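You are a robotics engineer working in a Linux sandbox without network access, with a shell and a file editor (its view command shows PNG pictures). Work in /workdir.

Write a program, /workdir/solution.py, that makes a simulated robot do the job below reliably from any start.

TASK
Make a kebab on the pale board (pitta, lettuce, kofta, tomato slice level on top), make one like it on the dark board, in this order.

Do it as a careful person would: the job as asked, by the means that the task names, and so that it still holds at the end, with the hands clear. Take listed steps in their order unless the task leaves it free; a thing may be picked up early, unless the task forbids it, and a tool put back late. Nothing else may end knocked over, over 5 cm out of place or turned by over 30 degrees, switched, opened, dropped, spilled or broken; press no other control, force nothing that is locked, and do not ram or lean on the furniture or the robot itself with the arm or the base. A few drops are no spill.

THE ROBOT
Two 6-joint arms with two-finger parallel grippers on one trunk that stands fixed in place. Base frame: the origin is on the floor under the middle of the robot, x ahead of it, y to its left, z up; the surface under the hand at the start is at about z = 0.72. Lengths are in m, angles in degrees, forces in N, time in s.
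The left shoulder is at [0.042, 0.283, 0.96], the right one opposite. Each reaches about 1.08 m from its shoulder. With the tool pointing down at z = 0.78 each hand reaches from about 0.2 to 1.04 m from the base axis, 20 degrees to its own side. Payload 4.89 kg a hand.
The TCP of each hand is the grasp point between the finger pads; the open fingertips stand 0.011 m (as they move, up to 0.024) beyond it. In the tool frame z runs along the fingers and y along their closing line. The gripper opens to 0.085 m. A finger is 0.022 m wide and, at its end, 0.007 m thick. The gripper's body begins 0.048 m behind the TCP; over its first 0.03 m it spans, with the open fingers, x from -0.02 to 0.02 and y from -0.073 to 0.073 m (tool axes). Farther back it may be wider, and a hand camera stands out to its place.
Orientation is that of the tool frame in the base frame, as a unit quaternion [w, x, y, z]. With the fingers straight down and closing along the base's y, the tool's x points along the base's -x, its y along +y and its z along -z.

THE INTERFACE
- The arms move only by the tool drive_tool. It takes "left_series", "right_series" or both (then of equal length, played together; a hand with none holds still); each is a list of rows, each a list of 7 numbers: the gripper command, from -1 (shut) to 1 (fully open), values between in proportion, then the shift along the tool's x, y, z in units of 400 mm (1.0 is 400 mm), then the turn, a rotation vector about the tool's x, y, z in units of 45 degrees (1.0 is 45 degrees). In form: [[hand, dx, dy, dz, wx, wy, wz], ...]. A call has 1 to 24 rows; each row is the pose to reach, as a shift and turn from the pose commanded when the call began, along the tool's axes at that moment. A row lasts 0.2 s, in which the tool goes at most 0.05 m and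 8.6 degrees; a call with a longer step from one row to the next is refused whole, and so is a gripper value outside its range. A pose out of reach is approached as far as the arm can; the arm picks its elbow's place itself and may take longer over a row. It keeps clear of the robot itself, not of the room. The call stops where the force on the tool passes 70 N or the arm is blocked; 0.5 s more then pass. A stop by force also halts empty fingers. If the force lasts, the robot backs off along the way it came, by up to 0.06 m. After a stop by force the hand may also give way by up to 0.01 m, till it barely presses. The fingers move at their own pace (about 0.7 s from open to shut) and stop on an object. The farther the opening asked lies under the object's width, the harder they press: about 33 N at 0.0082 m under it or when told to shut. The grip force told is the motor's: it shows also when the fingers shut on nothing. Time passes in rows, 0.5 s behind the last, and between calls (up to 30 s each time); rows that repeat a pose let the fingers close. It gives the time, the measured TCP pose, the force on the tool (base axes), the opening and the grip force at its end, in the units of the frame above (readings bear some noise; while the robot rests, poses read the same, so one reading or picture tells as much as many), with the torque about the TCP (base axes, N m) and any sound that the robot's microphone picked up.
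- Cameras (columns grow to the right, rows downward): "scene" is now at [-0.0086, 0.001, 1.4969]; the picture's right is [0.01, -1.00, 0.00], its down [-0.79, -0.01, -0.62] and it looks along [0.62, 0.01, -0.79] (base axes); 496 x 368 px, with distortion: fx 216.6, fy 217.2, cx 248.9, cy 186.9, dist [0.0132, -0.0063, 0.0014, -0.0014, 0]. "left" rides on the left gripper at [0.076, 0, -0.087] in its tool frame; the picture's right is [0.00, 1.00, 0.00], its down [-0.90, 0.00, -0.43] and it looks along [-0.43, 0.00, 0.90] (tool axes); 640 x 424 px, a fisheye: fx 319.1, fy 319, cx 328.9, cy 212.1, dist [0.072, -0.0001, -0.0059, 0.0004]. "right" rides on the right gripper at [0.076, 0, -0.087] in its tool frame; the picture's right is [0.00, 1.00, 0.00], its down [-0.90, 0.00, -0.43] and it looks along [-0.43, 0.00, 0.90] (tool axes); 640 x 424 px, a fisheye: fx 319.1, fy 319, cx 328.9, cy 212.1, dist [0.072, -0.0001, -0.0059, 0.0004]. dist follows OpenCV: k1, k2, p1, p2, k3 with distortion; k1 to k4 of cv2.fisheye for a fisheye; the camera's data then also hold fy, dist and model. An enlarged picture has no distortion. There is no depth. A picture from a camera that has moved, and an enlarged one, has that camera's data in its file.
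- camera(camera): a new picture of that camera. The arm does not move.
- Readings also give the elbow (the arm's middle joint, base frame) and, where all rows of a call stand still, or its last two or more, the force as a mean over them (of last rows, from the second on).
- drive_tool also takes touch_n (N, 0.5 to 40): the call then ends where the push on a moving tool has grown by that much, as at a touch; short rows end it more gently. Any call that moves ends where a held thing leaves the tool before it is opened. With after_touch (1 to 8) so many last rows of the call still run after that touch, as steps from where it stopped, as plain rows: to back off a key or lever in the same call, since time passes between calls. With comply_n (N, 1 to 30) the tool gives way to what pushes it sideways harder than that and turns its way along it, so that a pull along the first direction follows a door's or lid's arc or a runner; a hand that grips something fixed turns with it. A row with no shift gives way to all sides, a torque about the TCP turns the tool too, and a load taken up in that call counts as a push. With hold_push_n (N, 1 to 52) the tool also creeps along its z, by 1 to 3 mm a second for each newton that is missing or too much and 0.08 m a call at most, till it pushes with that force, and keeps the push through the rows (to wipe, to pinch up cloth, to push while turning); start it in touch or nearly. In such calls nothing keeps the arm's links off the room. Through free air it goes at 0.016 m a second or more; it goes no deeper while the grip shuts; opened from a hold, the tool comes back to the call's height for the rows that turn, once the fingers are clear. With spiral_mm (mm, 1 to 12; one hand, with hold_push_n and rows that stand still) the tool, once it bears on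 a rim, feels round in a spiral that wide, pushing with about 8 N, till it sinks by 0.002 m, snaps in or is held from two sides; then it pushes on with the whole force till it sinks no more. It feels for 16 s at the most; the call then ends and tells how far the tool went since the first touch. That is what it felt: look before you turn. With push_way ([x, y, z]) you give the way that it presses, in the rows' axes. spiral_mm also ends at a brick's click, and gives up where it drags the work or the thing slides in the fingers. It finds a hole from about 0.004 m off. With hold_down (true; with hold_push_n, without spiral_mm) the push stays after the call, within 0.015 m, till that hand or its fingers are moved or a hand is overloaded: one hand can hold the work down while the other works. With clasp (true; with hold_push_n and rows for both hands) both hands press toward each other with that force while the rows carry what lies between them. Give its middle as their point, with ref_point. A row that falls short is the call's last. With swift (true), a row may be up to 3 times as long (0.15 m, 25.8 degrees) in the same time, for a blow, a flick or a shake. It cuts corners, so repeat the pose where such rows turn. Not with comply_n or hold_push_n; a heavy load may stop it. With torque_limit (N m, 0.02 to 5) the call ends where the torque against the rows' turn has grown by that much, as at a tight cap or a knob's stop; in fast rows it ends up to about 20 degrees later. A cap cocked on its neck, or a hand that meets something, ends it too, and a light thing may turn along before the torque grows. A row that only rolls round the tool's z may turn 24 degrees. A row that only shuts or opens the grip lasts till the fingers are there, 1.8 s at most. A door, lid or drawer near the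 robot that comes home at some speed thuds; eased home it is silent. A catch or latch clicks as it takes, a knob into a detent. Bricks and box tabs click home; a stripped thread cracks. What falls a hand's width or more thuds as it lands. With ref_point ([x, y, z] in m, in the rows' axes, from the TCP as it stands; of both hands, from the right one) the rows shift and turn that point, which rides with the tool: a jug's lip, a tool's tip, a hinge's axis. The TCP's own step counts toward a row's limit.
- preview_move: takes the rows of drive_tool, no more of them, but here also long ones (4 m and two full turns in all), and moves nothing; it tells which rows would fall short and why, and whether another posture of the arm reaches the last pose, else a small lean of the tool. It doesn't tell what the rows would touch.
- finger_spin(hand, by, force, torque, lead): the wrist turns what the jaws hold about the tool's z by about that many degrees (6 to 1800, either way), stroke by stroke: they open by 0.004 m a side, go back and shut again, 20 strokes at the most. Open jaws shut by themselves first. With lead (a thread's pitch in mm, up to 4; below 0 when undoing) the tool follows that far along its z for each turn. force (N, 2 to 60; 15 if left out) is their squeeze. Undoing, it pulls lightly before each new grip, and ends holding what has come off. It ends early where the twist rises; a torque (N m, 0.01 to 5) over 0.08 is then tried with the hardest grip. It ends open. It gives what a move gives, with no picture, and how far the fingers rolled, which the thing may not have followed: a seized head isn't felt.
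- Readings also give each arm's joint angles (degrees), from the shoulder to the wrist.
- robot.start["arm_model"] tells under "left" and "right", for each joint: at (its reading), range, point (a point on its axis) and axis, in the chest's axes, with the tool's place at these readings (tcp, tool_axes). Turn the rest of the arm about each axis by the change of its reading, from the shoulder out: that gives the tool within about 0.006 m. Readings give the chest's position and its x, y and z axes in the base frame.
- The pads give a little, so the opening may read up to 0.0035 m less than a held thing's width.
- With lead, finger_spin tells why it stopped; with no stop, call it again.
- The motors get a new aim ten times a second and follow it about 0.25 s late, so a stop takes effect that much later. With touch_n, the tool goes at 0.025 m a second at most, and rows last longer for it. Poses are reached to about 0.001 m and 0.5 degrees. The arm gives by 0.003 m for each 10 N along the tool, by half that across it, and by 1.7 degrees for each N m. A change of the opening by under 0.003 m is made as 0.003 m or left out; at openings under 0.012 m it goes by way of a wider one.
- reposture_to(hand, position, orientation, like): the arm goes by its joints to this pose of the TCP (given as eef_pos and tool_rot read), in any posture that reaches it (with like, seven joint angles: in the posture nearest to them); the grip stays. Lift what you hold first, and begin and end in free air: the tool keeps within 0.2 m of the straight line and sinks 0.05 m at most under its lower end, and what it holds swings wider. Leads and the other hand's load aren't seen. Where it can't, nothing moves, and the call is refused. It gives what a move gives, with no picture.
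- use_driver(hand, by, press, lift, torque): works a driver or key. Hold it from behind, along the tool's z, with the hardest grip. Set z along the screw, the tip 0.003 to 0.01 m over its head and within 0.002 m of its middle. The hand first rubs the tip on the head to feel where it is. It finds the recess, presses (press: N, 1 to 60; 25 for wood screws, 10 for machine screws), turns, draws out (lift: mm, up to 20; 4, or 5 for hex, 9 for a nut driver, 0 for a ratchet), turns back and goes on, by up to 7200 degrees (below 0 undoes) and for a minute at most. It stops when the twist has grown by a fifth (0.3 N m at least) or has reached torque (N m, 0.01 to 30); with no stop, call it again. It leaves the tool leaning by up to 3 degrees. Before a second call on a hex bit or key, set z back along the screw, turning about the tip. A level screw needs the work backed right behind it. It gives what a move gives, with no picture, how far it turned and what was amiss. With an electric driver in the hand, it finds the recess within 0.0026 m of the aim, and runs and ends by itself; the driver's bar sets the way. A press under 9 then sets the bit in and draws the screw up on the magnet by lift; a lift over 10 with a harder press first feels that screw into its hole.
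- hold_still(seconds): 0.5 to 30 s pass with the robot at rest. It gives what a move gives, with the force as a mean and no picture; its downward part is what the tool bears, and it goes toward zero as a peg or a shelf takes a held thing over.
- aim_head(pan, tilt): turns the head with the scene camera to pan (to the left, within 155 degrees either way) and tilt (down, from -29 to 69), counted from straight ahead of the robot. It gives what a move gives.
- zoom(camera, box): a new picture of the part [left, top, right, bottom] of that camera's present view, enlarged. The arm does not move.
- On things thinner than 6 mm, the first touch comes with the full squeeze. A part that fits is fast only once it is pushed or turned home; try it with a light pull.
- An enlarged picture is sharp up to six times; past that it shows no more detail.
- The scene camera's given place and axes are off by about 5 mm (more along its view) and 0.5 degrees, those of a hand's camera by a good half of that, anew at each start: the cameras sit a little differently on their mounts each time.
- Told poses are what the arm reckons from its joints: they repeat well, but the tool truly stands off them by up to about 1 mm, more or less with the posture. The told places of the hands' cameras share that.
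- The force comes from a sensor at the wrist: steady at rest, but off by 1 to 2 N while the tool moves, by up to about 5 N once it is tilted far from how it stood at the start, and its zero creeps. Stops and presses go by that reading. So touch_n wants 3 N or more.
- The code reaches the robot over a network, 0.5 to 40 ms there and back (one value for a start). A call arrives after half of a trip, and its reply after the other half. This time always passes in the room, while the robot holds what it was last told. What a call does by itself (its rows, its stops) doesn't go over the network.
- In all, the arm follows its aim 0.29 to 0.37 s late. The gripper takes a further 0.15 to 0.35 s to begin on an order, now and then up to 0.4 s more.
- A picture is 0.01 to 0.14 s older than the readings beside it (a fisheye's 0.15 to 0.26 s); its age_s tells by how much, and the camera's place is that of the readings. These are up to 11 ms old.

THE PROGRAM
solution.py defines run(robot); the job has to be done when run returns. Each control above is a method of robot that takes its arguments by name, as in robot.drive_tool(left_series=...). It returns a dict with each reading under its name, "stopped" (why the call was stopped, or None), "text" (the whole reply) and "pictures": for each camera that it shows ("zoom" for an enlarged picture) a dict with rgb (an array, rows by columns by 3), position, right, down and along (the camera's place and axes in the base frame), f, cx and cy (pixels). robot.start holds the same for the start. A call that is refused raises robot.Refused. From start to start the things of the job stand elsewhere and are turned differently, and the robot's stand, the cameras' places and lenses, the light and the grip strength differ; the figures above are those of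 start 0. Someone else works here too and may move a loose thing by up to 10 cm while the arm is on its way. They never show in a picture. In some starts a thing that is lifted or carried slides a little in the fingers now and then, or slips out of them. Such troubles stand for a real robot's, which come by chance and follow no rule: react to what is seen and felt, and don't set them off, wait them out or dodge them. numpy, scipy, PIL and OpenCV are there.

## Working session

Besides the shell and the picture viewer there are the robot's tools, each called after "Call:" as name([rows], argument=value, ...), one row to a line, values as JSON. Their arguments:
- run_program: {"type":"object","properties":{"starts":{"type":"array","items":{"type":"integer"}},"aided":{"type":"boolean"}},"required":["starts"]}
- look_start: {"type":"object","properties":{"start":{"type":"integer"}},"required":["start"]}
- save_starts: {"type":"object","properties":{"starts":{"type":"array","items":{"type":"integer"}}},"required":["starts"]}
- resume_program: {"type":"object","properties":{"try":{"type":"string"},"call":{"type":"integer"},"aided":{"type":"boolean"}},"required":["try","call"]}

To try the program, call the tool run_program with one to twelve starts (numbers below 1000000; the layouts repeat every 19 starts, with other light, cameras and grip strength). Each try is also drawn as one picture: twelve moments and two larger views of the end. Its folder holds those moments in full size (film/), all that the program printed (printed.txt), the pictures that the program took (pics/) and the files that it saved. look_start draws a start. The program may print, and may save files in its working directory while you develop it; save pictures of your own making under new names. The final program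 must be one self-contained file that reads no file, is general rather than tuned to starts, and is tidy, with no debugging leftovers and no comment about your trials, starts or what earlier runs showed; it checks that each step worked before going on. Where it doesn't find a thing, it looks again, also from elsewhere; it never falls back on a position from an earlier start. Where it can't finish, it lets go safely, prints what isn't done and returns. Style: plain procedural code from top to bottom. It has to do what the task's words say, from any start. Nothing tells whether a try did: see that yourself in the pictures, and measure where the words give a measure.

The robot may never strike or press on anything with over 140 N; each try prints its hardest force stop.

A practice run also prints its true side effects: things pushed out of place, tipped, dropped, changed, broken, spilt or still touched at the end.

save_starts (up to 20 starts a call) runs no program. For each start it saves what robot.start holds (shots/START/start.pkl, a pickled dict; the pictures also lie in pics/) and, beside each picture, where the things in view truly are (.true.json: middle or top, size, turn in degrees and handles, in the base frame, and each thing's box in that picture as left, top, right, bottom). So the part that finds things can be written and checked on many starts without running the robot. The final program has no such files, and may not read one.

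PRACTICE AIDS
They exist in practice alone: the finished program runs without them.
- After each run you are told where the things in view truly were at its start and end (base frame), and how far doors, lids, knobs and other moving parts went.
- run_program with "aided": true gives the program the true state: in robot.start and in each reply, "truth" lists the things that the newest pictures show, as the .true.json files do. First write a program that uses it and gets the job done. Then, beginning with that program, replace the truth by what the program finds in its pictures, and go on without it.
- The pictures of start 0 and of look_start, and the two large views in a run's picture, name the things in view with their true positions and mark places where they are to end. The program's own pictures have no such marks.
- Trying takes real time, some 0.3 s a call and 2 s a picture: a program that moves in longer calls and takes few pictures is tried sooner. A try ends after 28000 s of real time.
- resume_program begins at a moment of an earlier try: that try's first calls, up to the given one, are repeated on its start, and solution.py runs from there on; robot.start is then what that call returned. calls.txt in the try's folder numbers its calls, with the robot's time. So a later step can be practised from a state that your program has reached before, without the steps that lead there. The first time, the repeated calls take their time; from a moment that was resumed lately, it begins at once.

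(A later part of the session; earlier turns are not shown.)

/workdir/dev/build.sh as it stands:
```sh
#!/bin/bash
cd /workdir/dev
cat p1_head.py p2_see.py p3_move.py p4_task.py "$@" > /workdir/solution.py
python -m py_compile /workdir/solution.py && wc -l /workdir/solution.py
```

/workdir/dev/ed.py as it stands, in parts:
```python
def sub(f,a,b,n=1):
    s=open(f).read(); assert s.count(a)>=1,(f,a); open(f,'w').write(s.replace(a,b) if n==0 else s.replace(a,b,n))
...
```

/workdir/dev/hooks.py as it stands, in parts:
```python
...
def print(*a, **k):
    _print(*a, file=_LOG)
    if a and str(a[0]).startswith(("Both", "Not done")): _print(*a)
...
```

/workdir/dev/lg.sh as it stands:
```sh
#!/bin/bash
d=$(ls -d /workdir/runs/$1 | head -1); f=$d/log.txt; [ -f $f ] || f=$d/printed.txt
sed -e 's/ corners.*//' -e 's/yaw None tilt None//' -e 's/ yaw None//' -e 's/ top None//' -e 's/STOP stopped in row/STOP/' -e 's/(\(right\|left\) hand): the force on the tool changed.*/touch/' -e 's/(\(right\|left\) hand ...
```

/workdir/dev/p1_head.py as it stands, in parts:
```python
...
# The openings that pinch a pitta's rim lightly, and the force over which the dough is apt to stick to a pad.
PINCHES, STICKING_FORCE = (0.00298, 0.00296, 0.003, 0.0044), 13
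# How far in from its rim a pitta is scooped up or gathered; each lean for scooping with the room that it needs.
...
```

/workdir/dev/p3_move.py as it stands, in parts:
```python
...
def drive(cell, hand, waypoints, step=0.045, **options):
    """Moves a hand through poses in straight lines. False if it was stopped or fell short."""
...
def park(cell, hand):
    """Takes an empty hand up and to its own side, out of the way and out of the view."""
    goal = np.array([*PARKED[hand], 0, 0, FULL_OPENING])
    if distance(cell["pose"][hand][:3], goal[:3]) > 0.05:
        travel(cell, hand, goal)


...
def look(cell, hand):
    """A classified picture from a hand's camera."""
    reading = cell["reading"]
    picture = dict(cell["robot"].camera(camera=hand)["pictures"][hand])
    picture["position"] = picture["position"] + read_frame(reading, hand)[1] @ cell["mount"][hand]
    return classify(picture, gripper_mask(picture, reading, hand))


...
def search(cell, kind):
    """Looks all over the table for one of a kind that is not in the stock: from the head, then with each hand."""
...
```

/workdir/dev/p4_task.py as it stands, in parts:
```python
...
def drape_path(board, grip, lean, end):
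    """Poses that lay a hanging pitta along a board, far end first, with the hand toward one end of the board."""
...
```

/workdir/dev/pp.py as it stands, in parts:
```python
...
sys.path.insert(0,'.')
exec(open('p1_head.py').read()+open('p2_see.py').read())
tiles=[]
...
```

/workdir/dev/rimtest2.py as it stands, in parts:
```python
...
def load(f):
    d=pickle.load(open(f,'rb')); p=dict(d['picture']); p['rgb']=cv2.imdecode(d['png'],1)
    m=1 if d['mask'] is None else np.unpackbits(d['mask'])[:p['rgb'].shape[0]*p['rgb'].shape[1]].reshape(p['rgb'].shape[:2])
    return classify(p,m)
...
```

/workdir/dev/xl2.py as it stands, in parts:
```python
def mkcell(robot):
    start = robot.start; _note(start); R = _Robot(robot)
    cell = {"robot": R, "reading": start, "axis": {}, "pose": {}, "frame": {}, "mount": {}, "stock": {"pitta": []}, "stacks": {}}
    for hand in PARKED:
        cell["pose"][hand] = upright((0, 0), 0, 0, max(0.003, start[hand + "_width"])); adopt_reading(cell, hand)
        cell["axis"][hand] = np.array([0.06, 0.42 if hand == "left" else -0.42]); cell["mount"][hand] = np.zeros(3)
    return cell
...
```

```bash
cd /workdir/dev; mkdir -p v8; cp p1_head.py p2_see.py p3_move.py p4_task.py v8/; python - <<'E'
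from ed import *
sub('p1_head.py','PINCHES, STICKING_FORCE = (0.00298, 0.00296, 0.003, 0.0044), 13','PINCHES, STICKING_FORCE = (0.0052, 0.0044, 0.00298, 0.00296), 13')
E
./build.sh hooks.py; cat pp.py; cat vr.py; cat rg.sh; ls /workdir/runs | grep -E '^07[6-8]'; diff v7/p4_task.py p4_task.py
```

```text
1203 /workdir/solution.py
import re,glob,sys,numpy as np,pickle,cv2
sys.path.insert(0,'.')
exec(open('p1_head.py').read()+open('p2_see.py').read())
tiles=[]
for d in sorted(glob.glob('/workdir/runs/'+sys.argv[1])):
    L=open(d+'/log.txt').read().split('\n'); n=0; want=False; gf=''; cl=''
    for l in L:
        m=re.match(r'\s+#(\d+) ',l)
        if m: n=int(m[1])
        g=re.search(r'w ([\d.]+) gf ([\d.]+)',l)
        if g: last=g
        if l.startswith(' squeeze:') and not want: gf=f'{last[1]} {last[2]}N'
        if l.startswith(' hold_down'): want=True; cl=''; inl=True
        t=re.search(r'warm pitta .* top ([\d.]+)',l)
        if want and t and inl and float(t[1])>0.77: cl=' CLING'
        if l.startswith(' leave_pitta'): inl=False
        if want and l.startswith(' inspect: pitta'):
            want=False
            v=pickle.load(open(f'{d}/view{n:03d}.pkl','rb')); p=v['picture']; rgb=cv2.imdecode(v['png'],1)
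            xy=np.array([float(x) for x in re.search(r'\[(.*?)\]',l)[1].split()]); yaw=float(re.search(r'yaw (-?\d+)',l)[1])
            a,b=np.meshgrid(np.arange(-.1,.1,.0008),np.arange(-.065,.065,.0008))
            pts=xy+a[...,None]*heading(yaw)+b[...,None]*heading(yaw+90)
            im=sample(p,rgb,np.dstack([pts,np.full_like(a,.745)]))[...,::-1].copy()
            cv2.putText(im,d.split('start')[1]+' '+gf+cl,(2,12),0,.45,(0,0,255),1); tiles.append(im)
while len(tiles)%6: tiles.append(tiles[0]*0)
cv2.imwrite('/tmp/a.png',np.vstack([np.hstack(tiles[i:i+6]) for i in range(0,len(tiles),6)]))
import pickle,cv2,sys,glob,numpy as np
cols=int(sys.argv[1]); W=1560//cols; ims=[]
for n in sys.argv[2:]:
    if not n.isdigit(): d=n; continue
    f=min(glob.glob(f'/workdir/runs/{d}/view*.pkl'),key=lambda f:abs(int(f.split('view')[-1][:-4])-int(n)-0.1))
    im=cv2.imdecode(pickle.load(open(f,'rb'))['png'],1)[...,::-1]
    im=cv2.resize(im,(W,W*424//640),interpolation=cv2.INTER_AREA).copy(); cv2.putText(im,d+' '+f.split('view')[-1][:-4],(3,14),0,.5,(0,255,255),1); ims.append(im)
while len(ims)%cols: ims.append(ims[0]*0)
cv2.imwrite('/tmp/a.png',np.vstack([np.hstack(ims[i:i+cols]) for i in range(0,len(ims),cols)]))
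#!/bin/bash
# rg.sh RUN from to : condensed log between call numbers
./lg.sh $1 | grep -v "TRUTH t=None" | sed -e 's/warm pitta/pitta/' -e 's/TRUTH t=[0-9.]* /T /' -e 's/ t=[0-9.]*//' -e 's/array//' | awk -v a=$2 -v b=$3 '{ if (match($0,/^ #[0-9]+/)) n=substr($0,3,RLENGTH-2)+0; if (n>=a && n<=b) print }' | grep -v "^ inspect: [plkt]\|lift_pitta: True\|scoop_pitta: True" | head -${4:-45}
076_start60
076_start61
076_start66
076_start69
076_start76
076_start77
076_start78
076_start81
076_start82
076_start83
076_start84
076_start85
077_start60
078_start81
44c44,46
<             if z < TABLE_Z + 0.016 or not rim_is_free(view, rim, azimuth, z, room) or kebab_behind(cell, rim, azimuth):
---
>             if not TABLE_Z + 0.011 < z < TRIVET_Z + 0.012 or abs(radius - radius_of("pitta", slant)) > 0.009:
>                 continue
>             if not rim_is_free(view, rim, azimuth, z, room) or kebab_behind(cell, rim, azimuth):
66c68
<     """Takes the free rim by its two faces."""
---
>     """Takes the free rim by its two faces. Backs out if nothing, or something thicker than a pitta, is gripped."""
73c75,77
<         if squeeze(cell, hand, (0.0052, 0.0045, 0.0038, 0.003, 0.0015), 0.014, PITTA_FORCE):
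---
>         gripped = (squeeze(cell, hand, PINCHES, 0.014, PITTA_FORCE, STICKING_FORCE)
>                    or squeeze(cell, hand, [0.0022], 0.014, PITTA_FORCE))
>         if gripped and cell["reading"][hand + "_width"] < 0.0065:
74a79
>         set_opening(cell, hand, 0.02)
```

```bash
cd /workdir/dev; python sm.py '076_start61'; python sm.py '076_start83'; grep -n "find_overhang\|plan_drape\|hold_down:\|leave_pitta\|squeeze:" ../runs/076_start83/log.txt | cut -c1-260; python pp.py '076_*'
```

```text
076_start61 nogrip#21 27.8N | miss#177 6.9N | t=182.4
076_start83 nogrip#21 31.9N | nogrip#74 32.4N | t=174.5
41: plan_drape: (np.float64(-40.0), 180)
42: find_overhang: {'rim': array([0.572 , 0.5609]), 'z': np.float64(0.749), 'azimuth': np.float64(272.0), 'slant': 0, 'radius': np.float64(0.08700000000000005), 'depth': 0.018, 'turn': np.float64(90.0), 'lean': np.float64(-60.0), 'opening': 0.003}
56: squeeze: False
58: squeeze: True
63: plan_drape: (np.float64(-40.0), 180)
69: plan_drape: (np.float64(-40.0), 180)
79: hold_down: 0.05700000000000001
99: leave_pitta: None
118: plan_drape: (np.float64(-40.0), 180)
119: find_overhang: {'rim': array([0.7196, 0.4975]), 'z': np.float64(0.749), 'azimuth': np.float64(299.0), 'slant': 0, 'radius': np.float64(0.08750000000000005), 'depth': 0.018, 'turn': np.float64(90.0), 'lean': np.float64(-60.0), 'opening': 0.003}
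132: squeeze: False
134: squeeze: True
139: plan_drape: (np.float64(-40.0), 180)
145: plan_drape: (np.float64(-40.0), 180)
154: hold_down: 0.082
173: leave_pitta: None
```

View /tmp/a.png

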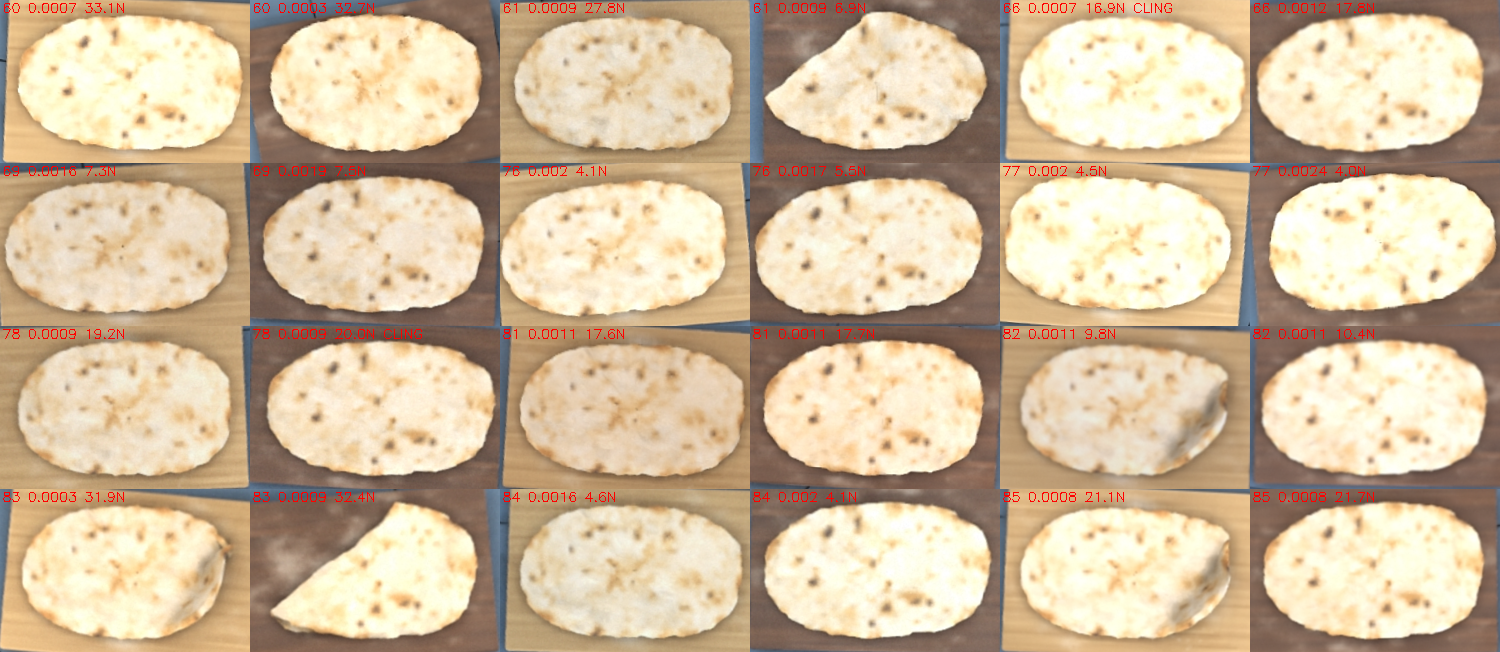

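```bash
cd /workdir/dev; ls ../runs/076_start83/*.pkl | sed 's/.*view//' | tr '\n' ' '; echo; ls ../runs/076_start61/*.pkl | sed 's/.*view//' | tr '\n' ' '; echo; ./rg.sh 076_start83 74 100 60 | cut -c1-250
```

```text
004.pkl 006.pkl 008.pkl 026.pkl 055.pkl 057.pkl 059.pkl 061.pkl 079.pkl 106.pkl 108.pkl 
004.pkl 006.pkl 008.pkl 026.pkl 055.pkl 057.pkl 059.pkl 061.pkl 179.pkl 181.pkl 277.pkl 304.pkl 306.pkl 
 #74 l x1 p [0.7178, 0.5002, 0.7655] w 0.0139 gf 0.1 
 #75 l x1 p [0.718, 0.4998, 0.7654] w 0.0009 gf 32.4 
 #76 l x13 p [0.7708, 0.4032, 0.981] w 0.0003 gf 32.3 
 T pitta [0.774, 0.397, 0.858] top 0.971
 #78 l x15 p [0.5038, -0.0225, 0.9795] w 0.0003 gf 31.7 
 T pitta [0.499, -0.035, 0.855] top 0.97
 follow_stack: True dark board [ 0.517 -0.03 ] yaw 169 z 0.7200 fit 0.73 | err [ 0. -2.] tz 0.729 yaw 169.0
 #81 l x4 p [0.5912, -0.0446, 0.9797] w 0.0003 gf 32.1 
 T pitta [0.6, -0.042, 0.853] top 0.97
 #82 l x15 p [0.429, -0.0132, 0.7633] w 0.0009 gf 32.5 
 T pitta [0.506, -0.032, 0.745] top 0.756
 #84 r x18 p [0.5636, -0.039, 0.8412] w 0.0205 gf 0.0 
 #85 r x2 p [0.524, -0.0321, 0.7965] w 0.0205 gf 0.0 
 #86 r x20 p [0.5242, -0.0316, 0.7658] w 0.0205 gf 0.3 STOP 13 touch
 #87 r x1 p [0.5241, -0.0316, 0.7658] w 0.0205 gf 0.2 {hold_push_n: 4, hold_down: True} 
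 hold_down: 0.082
 #88 l x1 p [0.4379, -0.0146, 0.7701] w 0.022 gf 0.0 
 #89 l x8 p [0.3907, -0.0055, 0.8261] w 0.022 gf 0.1 
 #90 l x1 p [0.3907, -0.0056, 0.8261] w 0.0 gf 31.1 
 #91 l x1 p [0.3907, -0.0056, 0.8261] w 0.022 gf 0.0 
 #92 l x3 p [0.3747, -0.0025, 0.8456] w 0.022 gf 0.0 
 #93 l x1 p [0.3746, -0.0025, 0.8456] w 0.0 gf 31.4 
 #94 l x1 p [0.3746, -0.0025, 0.8457] w 0.022 gf 0.1 
 #95 l x3 p [0.3588, 0.0009, 0.8644] w 0.022 gf 0.1 
 #96 l x1 p [0.3588, 0.0009, 0.8644] w 0.0 gf 31.4 
 #97 l x1 p [0.3587, 0.0009, 0.8644] w 0.022 gf 0.1 
 #98 l x3 p [0.3432, 0.0034, 0.8832] w 0.022 gf 0.0 
 #99 l x1 p [0.3431, 0.0034, 0.8832] w 0.0 gf 31.7 
 #100 l x1 p [0.3431, 0.0034, 0.8833] w 0.022 gf 0.1 
```

```bash
cd /workdir/dev; python vr.py 3 076_start83 26 79 106 076_start61 26 277 304; grep -n "TRUTH.*pitta" ../runs/076_start83/log.txt | cut -c1-200; grep -n "find_overhang\|plan_drape\|hold_down:" ../runs/076_start61/log.txt | cut -c1-260 | grep -v "plan_drape: None"
```

```text
1:      TRUTH t=0.0 warm pitta [0.573, 0.475, 0.751] yaw None tilt None top 0.755
2:      TRUTH t=0.0 warm pitta [0.762, 0.42, 0.751] yaw None tilt None top 0.755 corners [[0.762, 0.498, 0.751], [0.696, 0.463, 0.751], [0.762, 0.343, 0.751], [0.82, 0.357, 0.751]]
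54:      TRUTH t=32.6 warm pitta [0.576, 0.478, 0.752] yaw None tilt None top 0.761 corners [[0.612, 0.54, 0.751], [0.546, 0.541, 0.758], [0.543, 0.399, 0.75], [0.61, 0.407, 0.751]]
61:      TRUTH t=38.5 warm pitta [0.577, 0.448, 0.863] yaw None tilt None top 0.966 corners [[0.623, 0.452, 0.879], [0.526, 0.449, 0.828], [0.527, 0.444, 0.824], [0.624, 0.445, 0.835]]
65:      TRUTH t=40.7 warm pitta [0.453, 0.196, 0.864] yaw None tilt None top 0.966 corners [[0.421, 0.23, 0.887], [0.409, 0.208, 0.791], [0.483, 0.158, 0.812], [0.491, 0.184, 0.917]]
68:      TRUTH t=None warm pitta [0.458, 0.21, 0.861] yaw None tilt None top 0.966 corners [[0.429, 0.251, 0.82], [0.425, 0.248, 0.82], [0.483, 0.172, 0.827], [0.492, 0.181, 0.876]]
71:      TRUTH t=42.0 warm pitta [0.422, 0.134, 0.863] yaw None tilt None top 0.966 corners [[0.388, 0.166, 0.887], [0.376, 0.155, 0.823], [0.454, 0.102, 0.808], [0.462, 0.112, 0.879]]
73:      TRUTH t=45.6 warm pitta [0.478, 0.215, 0.742] yaw None tilt None top 0.753 corners [[0.493, 0.286, 0.752], [0.403, 0.171, 0.74], [0.459, 0.135, 0.741], [0.543, 0.265, 0.745]]
137:      TRUTH t=122.1 warm pitta [0.774, 0.397, 0.858] yaw None tilt None top 0.971 corners [[0.811, 0.422, 0.911], [0.729, 0.379, 0.847], [0.735, 0.372, 0.799], [0.821, 0.411, 0.816]]
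141:      TRUTH t=125.8 warm pitta [0.499, -0.035, 0.855] yaw None tilt None top 0.97 corners [[0.505, 0.015, 0.864], [0.492, -0.089, 0.819], [0.496, -0.089, 0.804], [0.511, 0.015, 0.905]]
144:      TRUTH t=None warm pitta [0.508, -0.021, 0.853] yaw None tilt None top 0.97 corners [[0.514, 0.026, 0.842], [0.499, -0.069, 0.842], [0.506, -0.069, 0.811], [0.519, 0.026, 0.81]]
147:      TRUTH t=127.3 warm pitta [0.6, -0.042, 0.853] yaw None tilt None top 0.97 corners [[0.604, 0.006, 0.824], [0.589, -0.085, 0.91], [0.602, -0.09, 0.805], [0.609, 0.006, 0.811]]
149:      TRUTH t=130.9 warm pitta [0.506, -0.032, 0.745] yaw None tilt None top 0.756 corners [[0.487, 0.031, 0.749], [0.434, -0.042, 0.75], [0.567, -0.079, 0.741], [0.588, -0.069, 0.742]]
41: plan_drape: (np.float64(-40.0), 180)
42: find_overhang: {'rim': array([0.6268, 0.4878]), 'z': np.float64(0.748), 'azimuth': np.float64(240.0), 'slant': 0, 'radius': np.float64(0.08750000000000005), 'depth': 0.018, 'turn': np.float64(90.0), 'lean': np.float64(-60.0), 'opening': 0.003}
62: plan_drape: (np.float64(-40.0), 180)
68: plan_drape: (np.float64(-40.0), 180)
78: hold_down: 0.082
269: plan_drape: (np.float64(-40.0), 180)
270: find_overhang: {'rim': array([0.9045, 0.466 ]), 'z': np.float64(0.749), 'azimuth': np.float64(261.0), 'slant': 24, 'radius': np.float64(0.08000000000000004), 'depth': 0.018, 'turn': np.float64(90.0), 'lean': np.float64(-52.0), 'opening': 0.003}
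400: plan_drape: (np.float64(-40.0), 180)
401: find_overhang: {'rim': array([0.9047, 0.466 ]), 'z': np.float64(0.749), 'azimuth': np.float64(261.0), 'slant': 24, 'radius': np.float64(0.08100000000000004), 'depth': 0.018, 'turn': np.float64(90.0), 'lean': np.float64(-44.0), 'opening': 0.003}
416: plan_drape: (np.float64(-40.0), 180)
422: plan_drape: (np.float64(-40.0), 180)
431: hold_down: 0.05700000000000001
```

View /tmp/a.png

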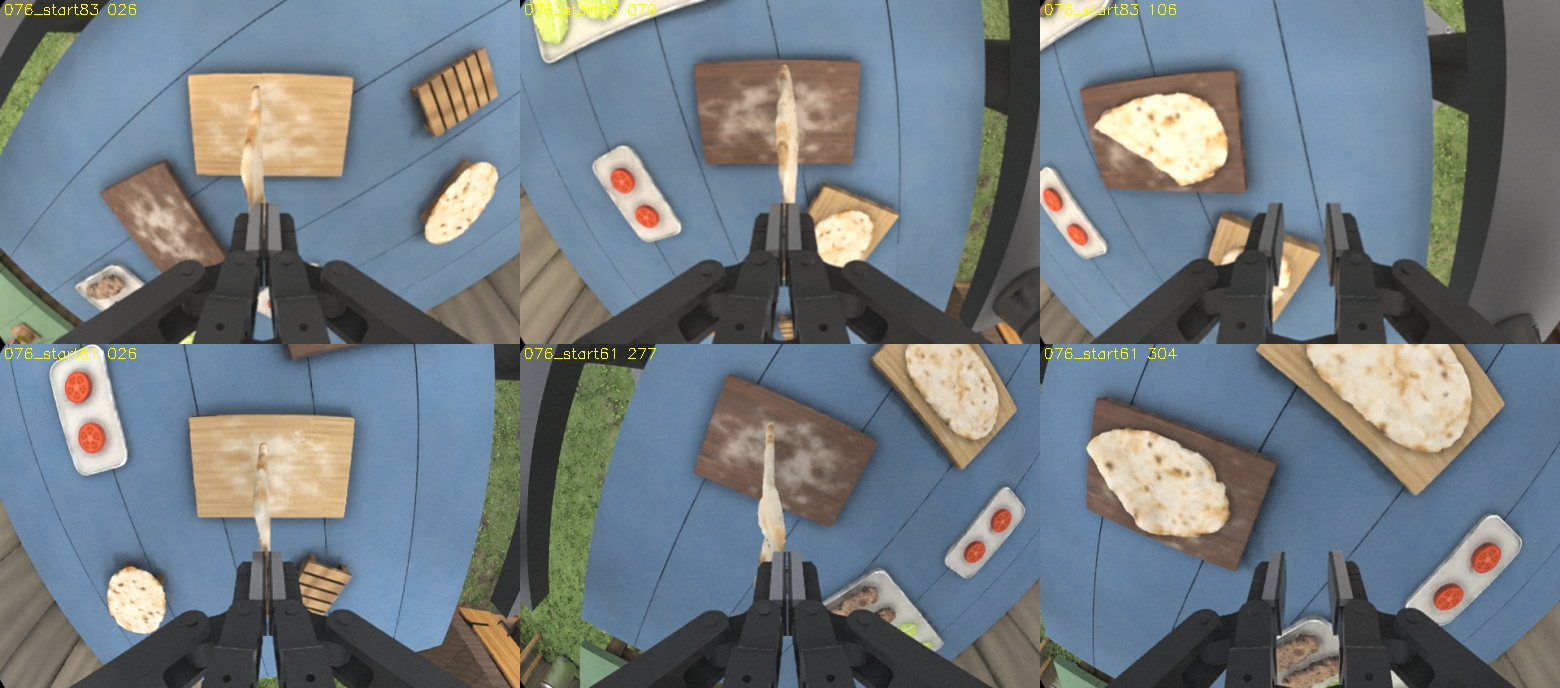

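```bash
cd /workdir/dev; python - <<'E'
import pickle
for d,n in (('076_start83',26),('076_start83',79),('076_start61',26),('076_start61',277)):
    v=pickle.load(open(f'../runs/{d}/view{n:03d}.pkl','rb'))
    for t in v['truth']:
        if 'pitta' in t['name'] and t['top_z']>0.9: print(d,n,t)
E
ls ../runs/076_start83 ../runs/076_start83/film | head -50
```

```text
076_start83 26 {'name': 'warm pitta', 'centre': [0.453, 0.196, 0.864], 'corners': [[0.421, 0.23, 0.887], [0.409, 0.208, 0.791], [0.483, 0.158, 0.812], [0.491, 0.184, 0.917]], 'top_z': 0.966}
076_start83 79 {'name': 'warm pitta', 'centre': [0.499, -0.035, 0.855], 'corners': [[0.505, 0.015, 0.864], [0.492, -0.089, 0.819], [0.496, -0.089, 0.804], [0.511, 0.015, 0.905]], 'top_z': 0.97}
076_start61 26 {'name': 'warm pitta', 'centre': [0.626, 0.191, 0.861], 'corners': [[0.632, 0.241, 0.818], [0.617, 0.144, 0.875], [0.621, 0.144, 0.875], [0.635, 0.242, 0.813]], 'top_z': 0.971}
076_start61 277 {'name': 'warm pitta', 'centre': [0.474, -0.034, 0.847], 'corners': [[0.451, 0.016, 0.818], [0.447, 0.015, 0.803], [0.495, -0.083, 0.885], [0.498, -0.079, 0.863]], 'top_z': 0.973}
../runs/076_start83:
calls.txt
film
film.png
log.txt
pics
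printed.txt
solution.py
view004.pkl
view006.pkl
view008.pkl
view026.pkl
view055.pkl
view057.pkl
view059.pkl
view061.pkl
view079.pkl
view106.pkl
view108.pkl

../runs/076_start83/film:
00_0s.png
01_10s.png
02_30s.png
03_41s.png
04_57s.png
05_67s.png
06_85s.png
07_99s.png
08_113s.png
09_131s.png
10_156s.png
11_175s.png
```

```bash
cd /workdir/dev; cat > hz.py <<'E'
import pickle,glob,sys,re
rows=[]
for d in sorted(glob.glob('/workdir/runs/'+sys.argv[1])):
    L=open(d+'/log.txt').read().split('\n'); sl=None; last=None; gf=None; zs=[]
    for l in L:
        if l.startswith(' find_overhang: {'): sl=re.search(r"'slant': (-?\d+)",l)[1]; rad=re.search(r"'radius': np.float64\(([\d.]{5})",l); zs=[]
        m=re.search(r'TRUTH t=\S+ warm pitta \[(.*?)\].* top ([\d.]+)',l)
        if m and float(m[2])>0.94:
            c=eval('['+m[1]+']'); cor=re.search(r'corners (.*)',l); lo=min(p[2] for p in eval(cor[1])) if cor else 9
            zs.append((c[2],float(m[2]),lo))
        if l.startswith(' hold_down') and zs:
            rows.append((round(sum(z[0] for z in zs)/len(zs),3),max(z[1] for z in zs),min(z[2] for z in zs),sl,rad and rad[1],d[14:])); zs=[]
for r in sorted(rows): print(*r)
E
python hz.py '0[67][67]_*' | awk '{printf "%s; ", $0} END {print ""}' | sed 's/_start/_/g'
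```

```text
0.846 0.968 0.801 0 0.088 067_59; 0.846 0.972 0.771 0 0.087 067_70; 0.846 0.973 0.785 24 0.081 076_61; 0.847 0.964 0.785 24 0.080 067_61; 0.848 0.968 0.793 0 0.086 067_73; 0.848 0.969 0.798 0 0.088 076_84; 0.848 0.969 0.799 0 0.088 067_75; 0.848 0.971 0.799 0 0.091 067_75; 0.848 0.973 0.797 -8 0.087 076_76; 0.849 0.969 0.793 0 0.088 076_82; 0.849 0.971 0.796 -8 0.086 066_62; 0.849 0.972 0.8 0 0.087 067_70; 0.849 0.973 0.805 0 0.087 067_71; 0.849 0.975 0.797 0 0.085 067_74; 0.85 0.97 0.787 0 0.087 067_72; 0.85 0.97 0.805 0 0.088 076_77; 0.85 0.972 0.79 0 0.089 067_74; 0.85 0.972 0.803 0 0.087 076_84; 0.85 0.974 0.793 -8 0.086 066_65; 0.85 0.974 0.796 0 0.086 067_71; 0.851 0.97 0.806 0 0.087 067_72; 0.851 0.971 0.779 0 0.086 066_68; 0.851 0.971 0.793 0 0.088 066_59; 0.851 0.971 0.797 0 0.086 067_73; 0.851 0.971 0.798 0 0.088 066_64; 0.851 0.972 0.802 0 0.086 066_64; 0.851 0.972 0.805 0 0.090 076_77; 0.852 0.972 0.792 0 0.089 066_63; 0.852 0.972 0.8 0 0.086 066_62; 0.852 0.972 0.804 0 0.086 066_60; 0.852 0.972 0.805 0 0.087 067_60; 0.852 0.974 0.798 0 0.086 066_58; 0.852 0.975 0.799 0 0.085 066_67; 0.853 0.972 0.792 0 0.086 076_76; 0.853 0.973 0.804 0 0.087 066_58; 0.853 0.974 0.793 0 0.086 076_66; 0.854 0.972 0.763 24 0.081 067_80; 0.855 0.97 0.795 0 0.088 066_59; 0.855 0.971 0.789 24 0.078 076_60; 0.855 0.971 0.799 0 0.087 076_83; 0.855 0.971 0.806 0 0.089 066_65; 0.855 0.971 0.811 0 0.088 066_57; 0.855 0.972 0.797 0 0.088 076_69; 0.856 0.961 0.799 0 0.086 067_69; 0.856 0.97 0.795 0 0.089 066_66; 0.856 0.971 0.782 0 0.089 066_63; 0.856 0.972 0.81 0 0.086 067_79; 0.856 0.973 0.797 0 0.087 076_69; 0.857 0.97 0.81 0 0.088 076_81; 0.857 0.971 0.797 0 0.088 076_85; 0.857 0.971 0.812 0 0.087 076_60; 0.857 0.972 0.782 0 0.088 076_66; 0.857 0.975 0.777 0 0.087 066_66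; 0.858 0.968 0.804 -8 0.088 066_67; 0.858 0.969 0.799 0 0.088 076_78; 0.858 0.971 0.812 0 0.086 076_81; 0.859 0.969 0.803 0 0.089 066_68; 0.859 0.97 0.808 0 0.088 066_57; 0.859 0.972 0.803 0 0.088 076_78; 0.859 0.977 0.792 24 0.079 067_79; 0.859 0.977 0.811 0 0.088 067_59; 0.86 0.973 0.801 0 0.086 067_61; 0.86 0.973 0.801 0 0.086 067_69; 0.86 0.974 0.788 0 0.086 066_61; 0.861 0.973 0.803 0 0.087 067_80; 0.862 0.971 0.804 0 0.087 076_61; 0.862 0.973 0.791 0 0.086 066_61; 0.863 0.966 0.791 0 0.087 076_83; 0.863 0.968 0.813 0 0.087 076_85; 0.864 0.967 0.818 0 0.089 076_82; 0.868 0.978 0.806 24 0.078 067_60; 
```

```bash
cd /workdir/dev; cat xl2.py; cat e36.py; cat e39.py; grep -n "^ *\(7[5-9]\|8[0-3]\)\b" ../runs/076_start83/calls.txt | cut -c1-200; ./rg.sh 076_start61 272 282 | cut -c1-200
```

```text
def mkcell(robot):
    start = robot.start; _note(start); R = _Robot(robot)
    cell = {"robot": R, "reading": start, "axis": {}, "pose": {}, "frame": {}, "mount": {}, "stock": {"pitta": []}, "stacks": {}}
    for hand in PARKED:
        cell["pose"][hand] = upright((0, 0), 0, 0, max(0.003, start[hand + "_width"])); adopt_reading(cell, hand)
        cell["axis"][hand] = np.array([0.06, 0.42 if hand == "left" else -0.42]); cell["mount"][hand] = np.zeros(3)
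    return cell
def pit(cell, hand, xy):
    T = cell["robot"].camera(camera=hand)["truth"]; T = T["things"] if isinstance(T, dict) else T
    t = min([t for t in T if t["name"] == "warm pitta"], key=lambda t: distance(t["centre"][:2], xy), default=None)
    return t and (t["centre"], t["top_z"])
def make_kebabs(cell):
    survey(cell)
    for board in BOARDS:
        if not add_layer(cell, cell["stacks"][board]): return board
def strand(view, pose):
    position, axes = tool_frame(pose)
    across, down = np.meshgrid(np.linspace(-0.02, 0.02, 81), np.linspace(0.006, 0.035, 30))
    bread = sample(view, view["evidence"]["pitta"], pose[:3] + across[..., None] * axes[:, 1] + down[..., None] * axes[:, 2])
    return np.mean(bread.max(axis=1) > 0), np.mean(bread > 0)
def run(robot):
    cell = mkcell(robot); h = "left"
    low = cell["pose"][h]; azimuth = low[3] + 90 * np.sign(low[4]); xy = low[:2]
    drive(cell, h, [leaning(low[:2], low[2], azimuth, low[4], 0.022)])
    low = cell["pose"][h]; z = tool_frame(low)[1][:, 2]
    def at(pull): return low - (*(pull * z), 0, 0, 0)
    def snap(): set_opening(cell, h, 0); set_opening(cell, h, 0.022)
    def say(tag):
        drive(cell, h, [at(0.1)], step=0.01)
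        p = pit(cell, h, xy); print("##", tag, p, cell["reading"][h + "_force"], strand(look(cell, h), cell["pose"][h])); return p and p[1] < 0.775
    if say("pull"): return
    snap(); snap()
    if say("snap"): return
    back = np.array([*heading(azimuth), 0, 0, 0, 0]); side = np.array([*heading(low[3]), 0, 0, 0, 0])
    def wipe(way):
        p = at(0) - 0.022 * back - 0.5 * way
        drive(cell, h, [raised(p, 0.012)], step=0.02)
        drive(cell, h, [raised(p, -0.02)], step=0.003, touch_n=6)
        p = cell["pose"][h]
        drive(cell, h, [p + way], step=0.005, hold_push_n=8, push_way=(cell["frame"][h][1].T @ (0, 0, -1.0)).tolist())
    for k in range(4):
        wipe((-1) ** k * 0.03 * side)
        if say(f"wipe {k}"): break
    park(cell, "right"); look_from(cell, h, xy + 0.06 * heading(azimuth), 0.9, low[3])
75:75 118.8 s drive_tool
76:76 122.1 s drive_tool
77:77 122.1 s preview_move
78:78 125.8 s drive_tool
79:79 125.8 s camera
80:80 125.9 s preview_move
81:81 127.3 s drive_tool
82:82 130.9 s drive_tool
83:83 130.9 s preview_move
 #272 l x1 p [0.9038, 0.4649, 0.7697] w 0.0141 gf 0.1 
 #273 l x1 p [0.9038, 0.4649, 0.7697] w 0.0009 gf 6.9 
 #274 l x12 p [0.8883, 0.3606, 0.9795] w 0.0009 gf 7.2 
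 T pitta [0.893, 0.371, 0.846] top 0.963
 #276 l x17 p [0.4832, -0.0302, 0.9822] w 0.0004 gf 7.1 
 T pitta [0.474, -0.034, 0.847] top 0.973
 follow_stack: True dark board [ 0.473 -0.025] yaw 8 z 0.7200 fit 0.78 | err [-5. -3.] tz 0.729 yaw 8.0
 #279 l x3 p [0.4133, -0.0618, 0.9792] w 0.0004 gf 6.8 
 T pitta [0.403, -0.068, 0.845] top 0.97
 #280 l x16 p [0.5436, 0.019, 0.7629] w 0.0004 gf 7.0 
 T pitta [0.468, -0.021, 0.744] top 0.757
 #282 r x18 p [0.4484, -0.0407, 0.8418] w 0.02 gf 0.1 
```

```bash
cd /workdir/dev; cat > e40.py <<'E'
def run(robot):
    cell = mkcell(robot); h = "left"
    B, S = np.array([0.517, -0.03]), None
    board = {"kind": "dark board", "xy": B, "yaw": 169.0, "z": 0.72}
    grip = {"slant": 0, "radius": 0.0875, "depth": 0.018, "turn": 90.0, "opening": 0.0022}
    cell["pose"][h][5] = 0.0022
    path = drape_path(board, grip, -40, 180)
    drive(cell, h, path[:1], step=0.03); drive(cell, h, path[1:], step=0.02)
E
./build.sh hooks.py xl2.py e40.py
```

```text
1223 /workdir/solution.py
```

Call:
resume_program(try="076_start83", call=80, aided=true)

```text
start 83: the program ran to its end; ended at 131 s after 2 calls; force stops 0; side effects: warm pitta is still touched; picture: runs/079_start83/film.png
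truly, at the start (base frame, m): warm pitta middle [0.573, 0.475, 0.751]; warm pitta middle [0.762, 0.42, 0.751]; cos lettuce leaf middle [0.714, -0.296, 0.732], turned -92.0 degrees; cos lettuce leaf middle [0.813, -0.299, 0.732], turned -92.0 degrees; lamb kofta middle [0.56, -0.294, 0.734]; lamb kofta middle [0.632, -0.299, 0.733]; tomato slice middle [0.779, 0.096, 0.729]; tomato slice middle [0.792, 0.021, 0.729]; pale board middle [0.475, 0.214, 0.729], turned -125.0 degrees; dark board middle [0.517, -0.028, 0.729], turned 169.0 degrees; slatted trivet middle [0.573, 0.474, 0.734], turned -90.0 degrees; white fillings tray middle [0.691, -0.297, 0.726], turned -92.0 degrees; slatted trivet middle [0.762, 0.421, 0.734], turned -61.0 degrees; white tomato dish middle [0.786, 0.059, 0.724], turned -80.0 degrees
truly, at the end (base frame, m): warm pitta middle [0.478, 0.214, 0.743]; warm pitta middle [0.507, -0.033, 0.745]; cos lettuce leaf middle [0.714, -0.296, 0.732], turned -92.0 degrees; cos lettuce leaf middle [0.813, -0.299, 0.732], turned -92.0 degrees; lamb kofta middle [0.56, -0.294, 0.734]; lamb kofta middle [0.632, -0.299, 0.733]; tomato slice middle [0.779, 0.096, 0.729]; tomato slice middle [0.792, 0.021, 0.729]; pale board middle [0.475, 0.214, 0.729], turned -125.0 degrees; dark board middle [0.517, -0.028, 0.729], turned 169.0 degrees; white tomato dish middle [0.786, 0.059, 0.724], turned -80.0 degrees; white fillings tray middle [0.691, -0.297, 0.726], turned -92.0 degrees
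```

View /workdir/runs/079_start83/film.png

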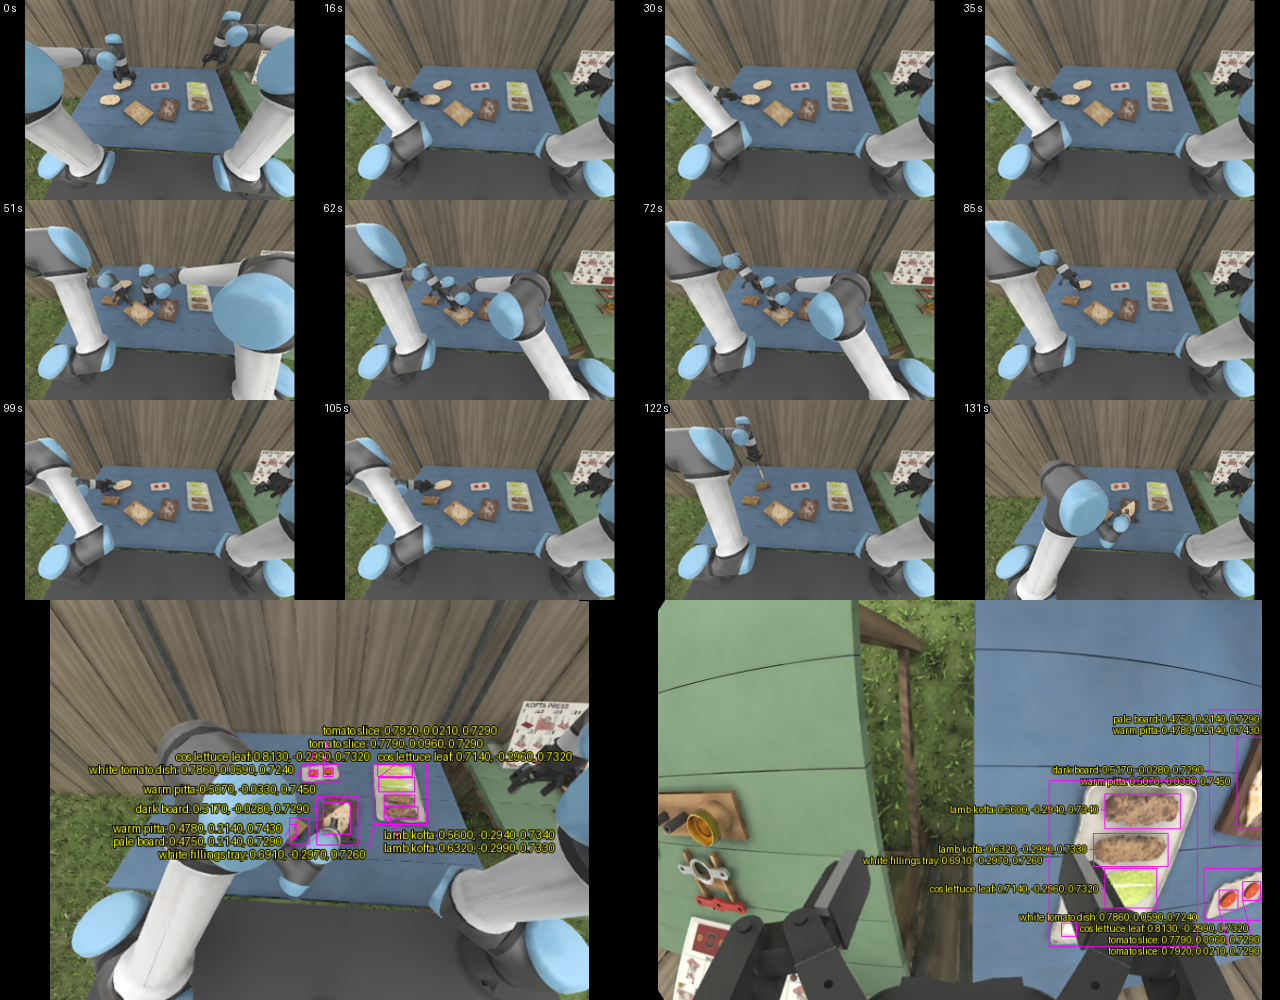

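```bash
cd /workdir/dev; ls ../runs/079_start83/film; python -c "
import cv2;print(cv2.imread('/workdir/runs/079_start83/film/'+sorted(__import__('os').listdir('/workdir/runs/079_start83/film'))[0]).shape)"
```

```text
00_0s.png
01_16s.png
02_30s.png
03_35s.png
04_51s.png
05_62s.png
06_72s.png
07_85s.png
08_99s.png
09_105s.png
10_122s.png
11_131s.png
(400, 640, 3)
```

```bash
cd /workdir/dev; cat > e40.py <<'E'
def run(robot):
    cell = mkcell(robot); h = "left"
    B, S = np.array([0.517, -0.03]), None
    board = {"kind": "dark board", "xy": B, "yaw": 169.0, "z": 0.72}
    grip = {"slant": 0, "radius": 0.0875, "depth": 0.018, "turn": 90.0, "opening": 0.0022}
    cell["pose"][h][5] = 0.0022
    path = drape_path(board, grip, -40, 180)
    drive(cell, h, path[:1], step=0.03)
    cell["pose"]["right"][5] = 0.085
    drive(cell, "right", [np.array([0.66, -0.25, 0.85, 0, 0, 0.085]), np.array([0.64, -0.22, 0.83, 0, 65, 0.085])])
    look(cell, "right")
    for p in [(2 * path[0] + path[1]) / 3, (path[0] + 2 * path[1]) / 3, *path[1:4], path[-1]]:
        drive(cell, h, [p], step=0.02); look(cell, "right")
    park(cell, "right")
E
./build.sh hooks.py xl2.py e40.py
```

```text
1229 /workdir/solution.py
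```

Call:
resume_program(try="076_start83", call=80, aided=true)

```text
start 83: the program ran to its end; ended at 141 s after 16 calls; force stops 0; side effects: warm pitta is still touched; picture: runs/080_start83/film.png
truly, at the start (base frame, m): warm pitta middle [0.573, 0.475, 0.751]; warm pitta middle [0.762, 0.42, 0.751]; cos lettuce leaf middle [0.714, -0.296, 0.732], turned -92.0 degrees; cos lettuce leaf middle [0.813, -0.299, 0.732], turned -92.0 degrees; lamb kofta middle [0.56, -0.294, 0.734]; lamb kofta middle [0.632, -0.299, 0.733]; tomato slice middle [0.779, 0.096, 0.729]; tomato slice middle [0.792, 0.021, 0.729]; pale board middle [0.475, 0.214, 0.729], turned -125.0 degrees; dark board middle [0.517, -0.028, 0.729], turned 169.0 degrees; slatted trivet middle [0.573, 0.474, 0.734], turned -90.0 degrees; white fillings tray middle [0.691, -0.297, 0.726], turned -92.0 degrees; slatted trivet middle [0.762, 0.421, 0.734], turned -61.0 degrees; white tomato dish middle [0.786, 0.059, 0.724], turned -80.0 degrees
truly, at the end (base frame, m): warm pitta middle [0.478, 0.214, 0.743]; warm pitta middle [0.506, -0.029, 0.742]; cos lettuce leaf middle [0.714, -0.296, 0.732], turned -92.0 degrees; cos lettuce leaf middle [0.813, -0.299, 0.732], turned -92.0 degrees; lamb kofta middle [0.56, -0.294, 0.734]; lamb kofta middle [0.632, -0.299, 0.733]; tomato slice middle [0.779, 0.096, 0.729]; tomato slice middle [0.792, 0.021, 0.729]; pale board middle [0.475, 0.214, 0.729], turned -125.0 degrees; dark board middle [0.517, -0.028, 0.729], turned 169.0 degrees; white tomato dish middle [0.786, 0.059, 0.724], turned -80.0 degrees; white fillings tray middle [0.691, -0.297, 0.726], turned -92.0 degrees
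```

```bash
cd /workdir/dev; cat > va.py <<'E'
import pickle,cv2,sys,glob,numpy as np
cols=int(sys.argv[1]); W=1560//cols; ims=[]
for d in sys.argv[2:]:
  for f in sorted(glob.glob(f'/workdir/runs/{d}/view*.pkl')):
    im=cv2.imdecode(pickle.load(open(f,'rb'))['png'],1)[...,::-1][0:330,140:520]
    im=cv2.resize(im,(W,W*330//380),interpolation=cv2.INTER_AREA).copy(); cv2.putText(im,d[:3]+' '+f.split('view')[-1][:-4],(3,14),0,.5,(0,255,255),1); ims.append(im)
while len(ims)%cols: ims.append(ims[0]*0)
cv2.imwrite('/tmp/a.png',np.vstack([np.hstack(ims[i:i+cols]) for i in range(0,len(ims),cols)]))
E
python va.py 4 080_start83
```

```text
(no output)
```

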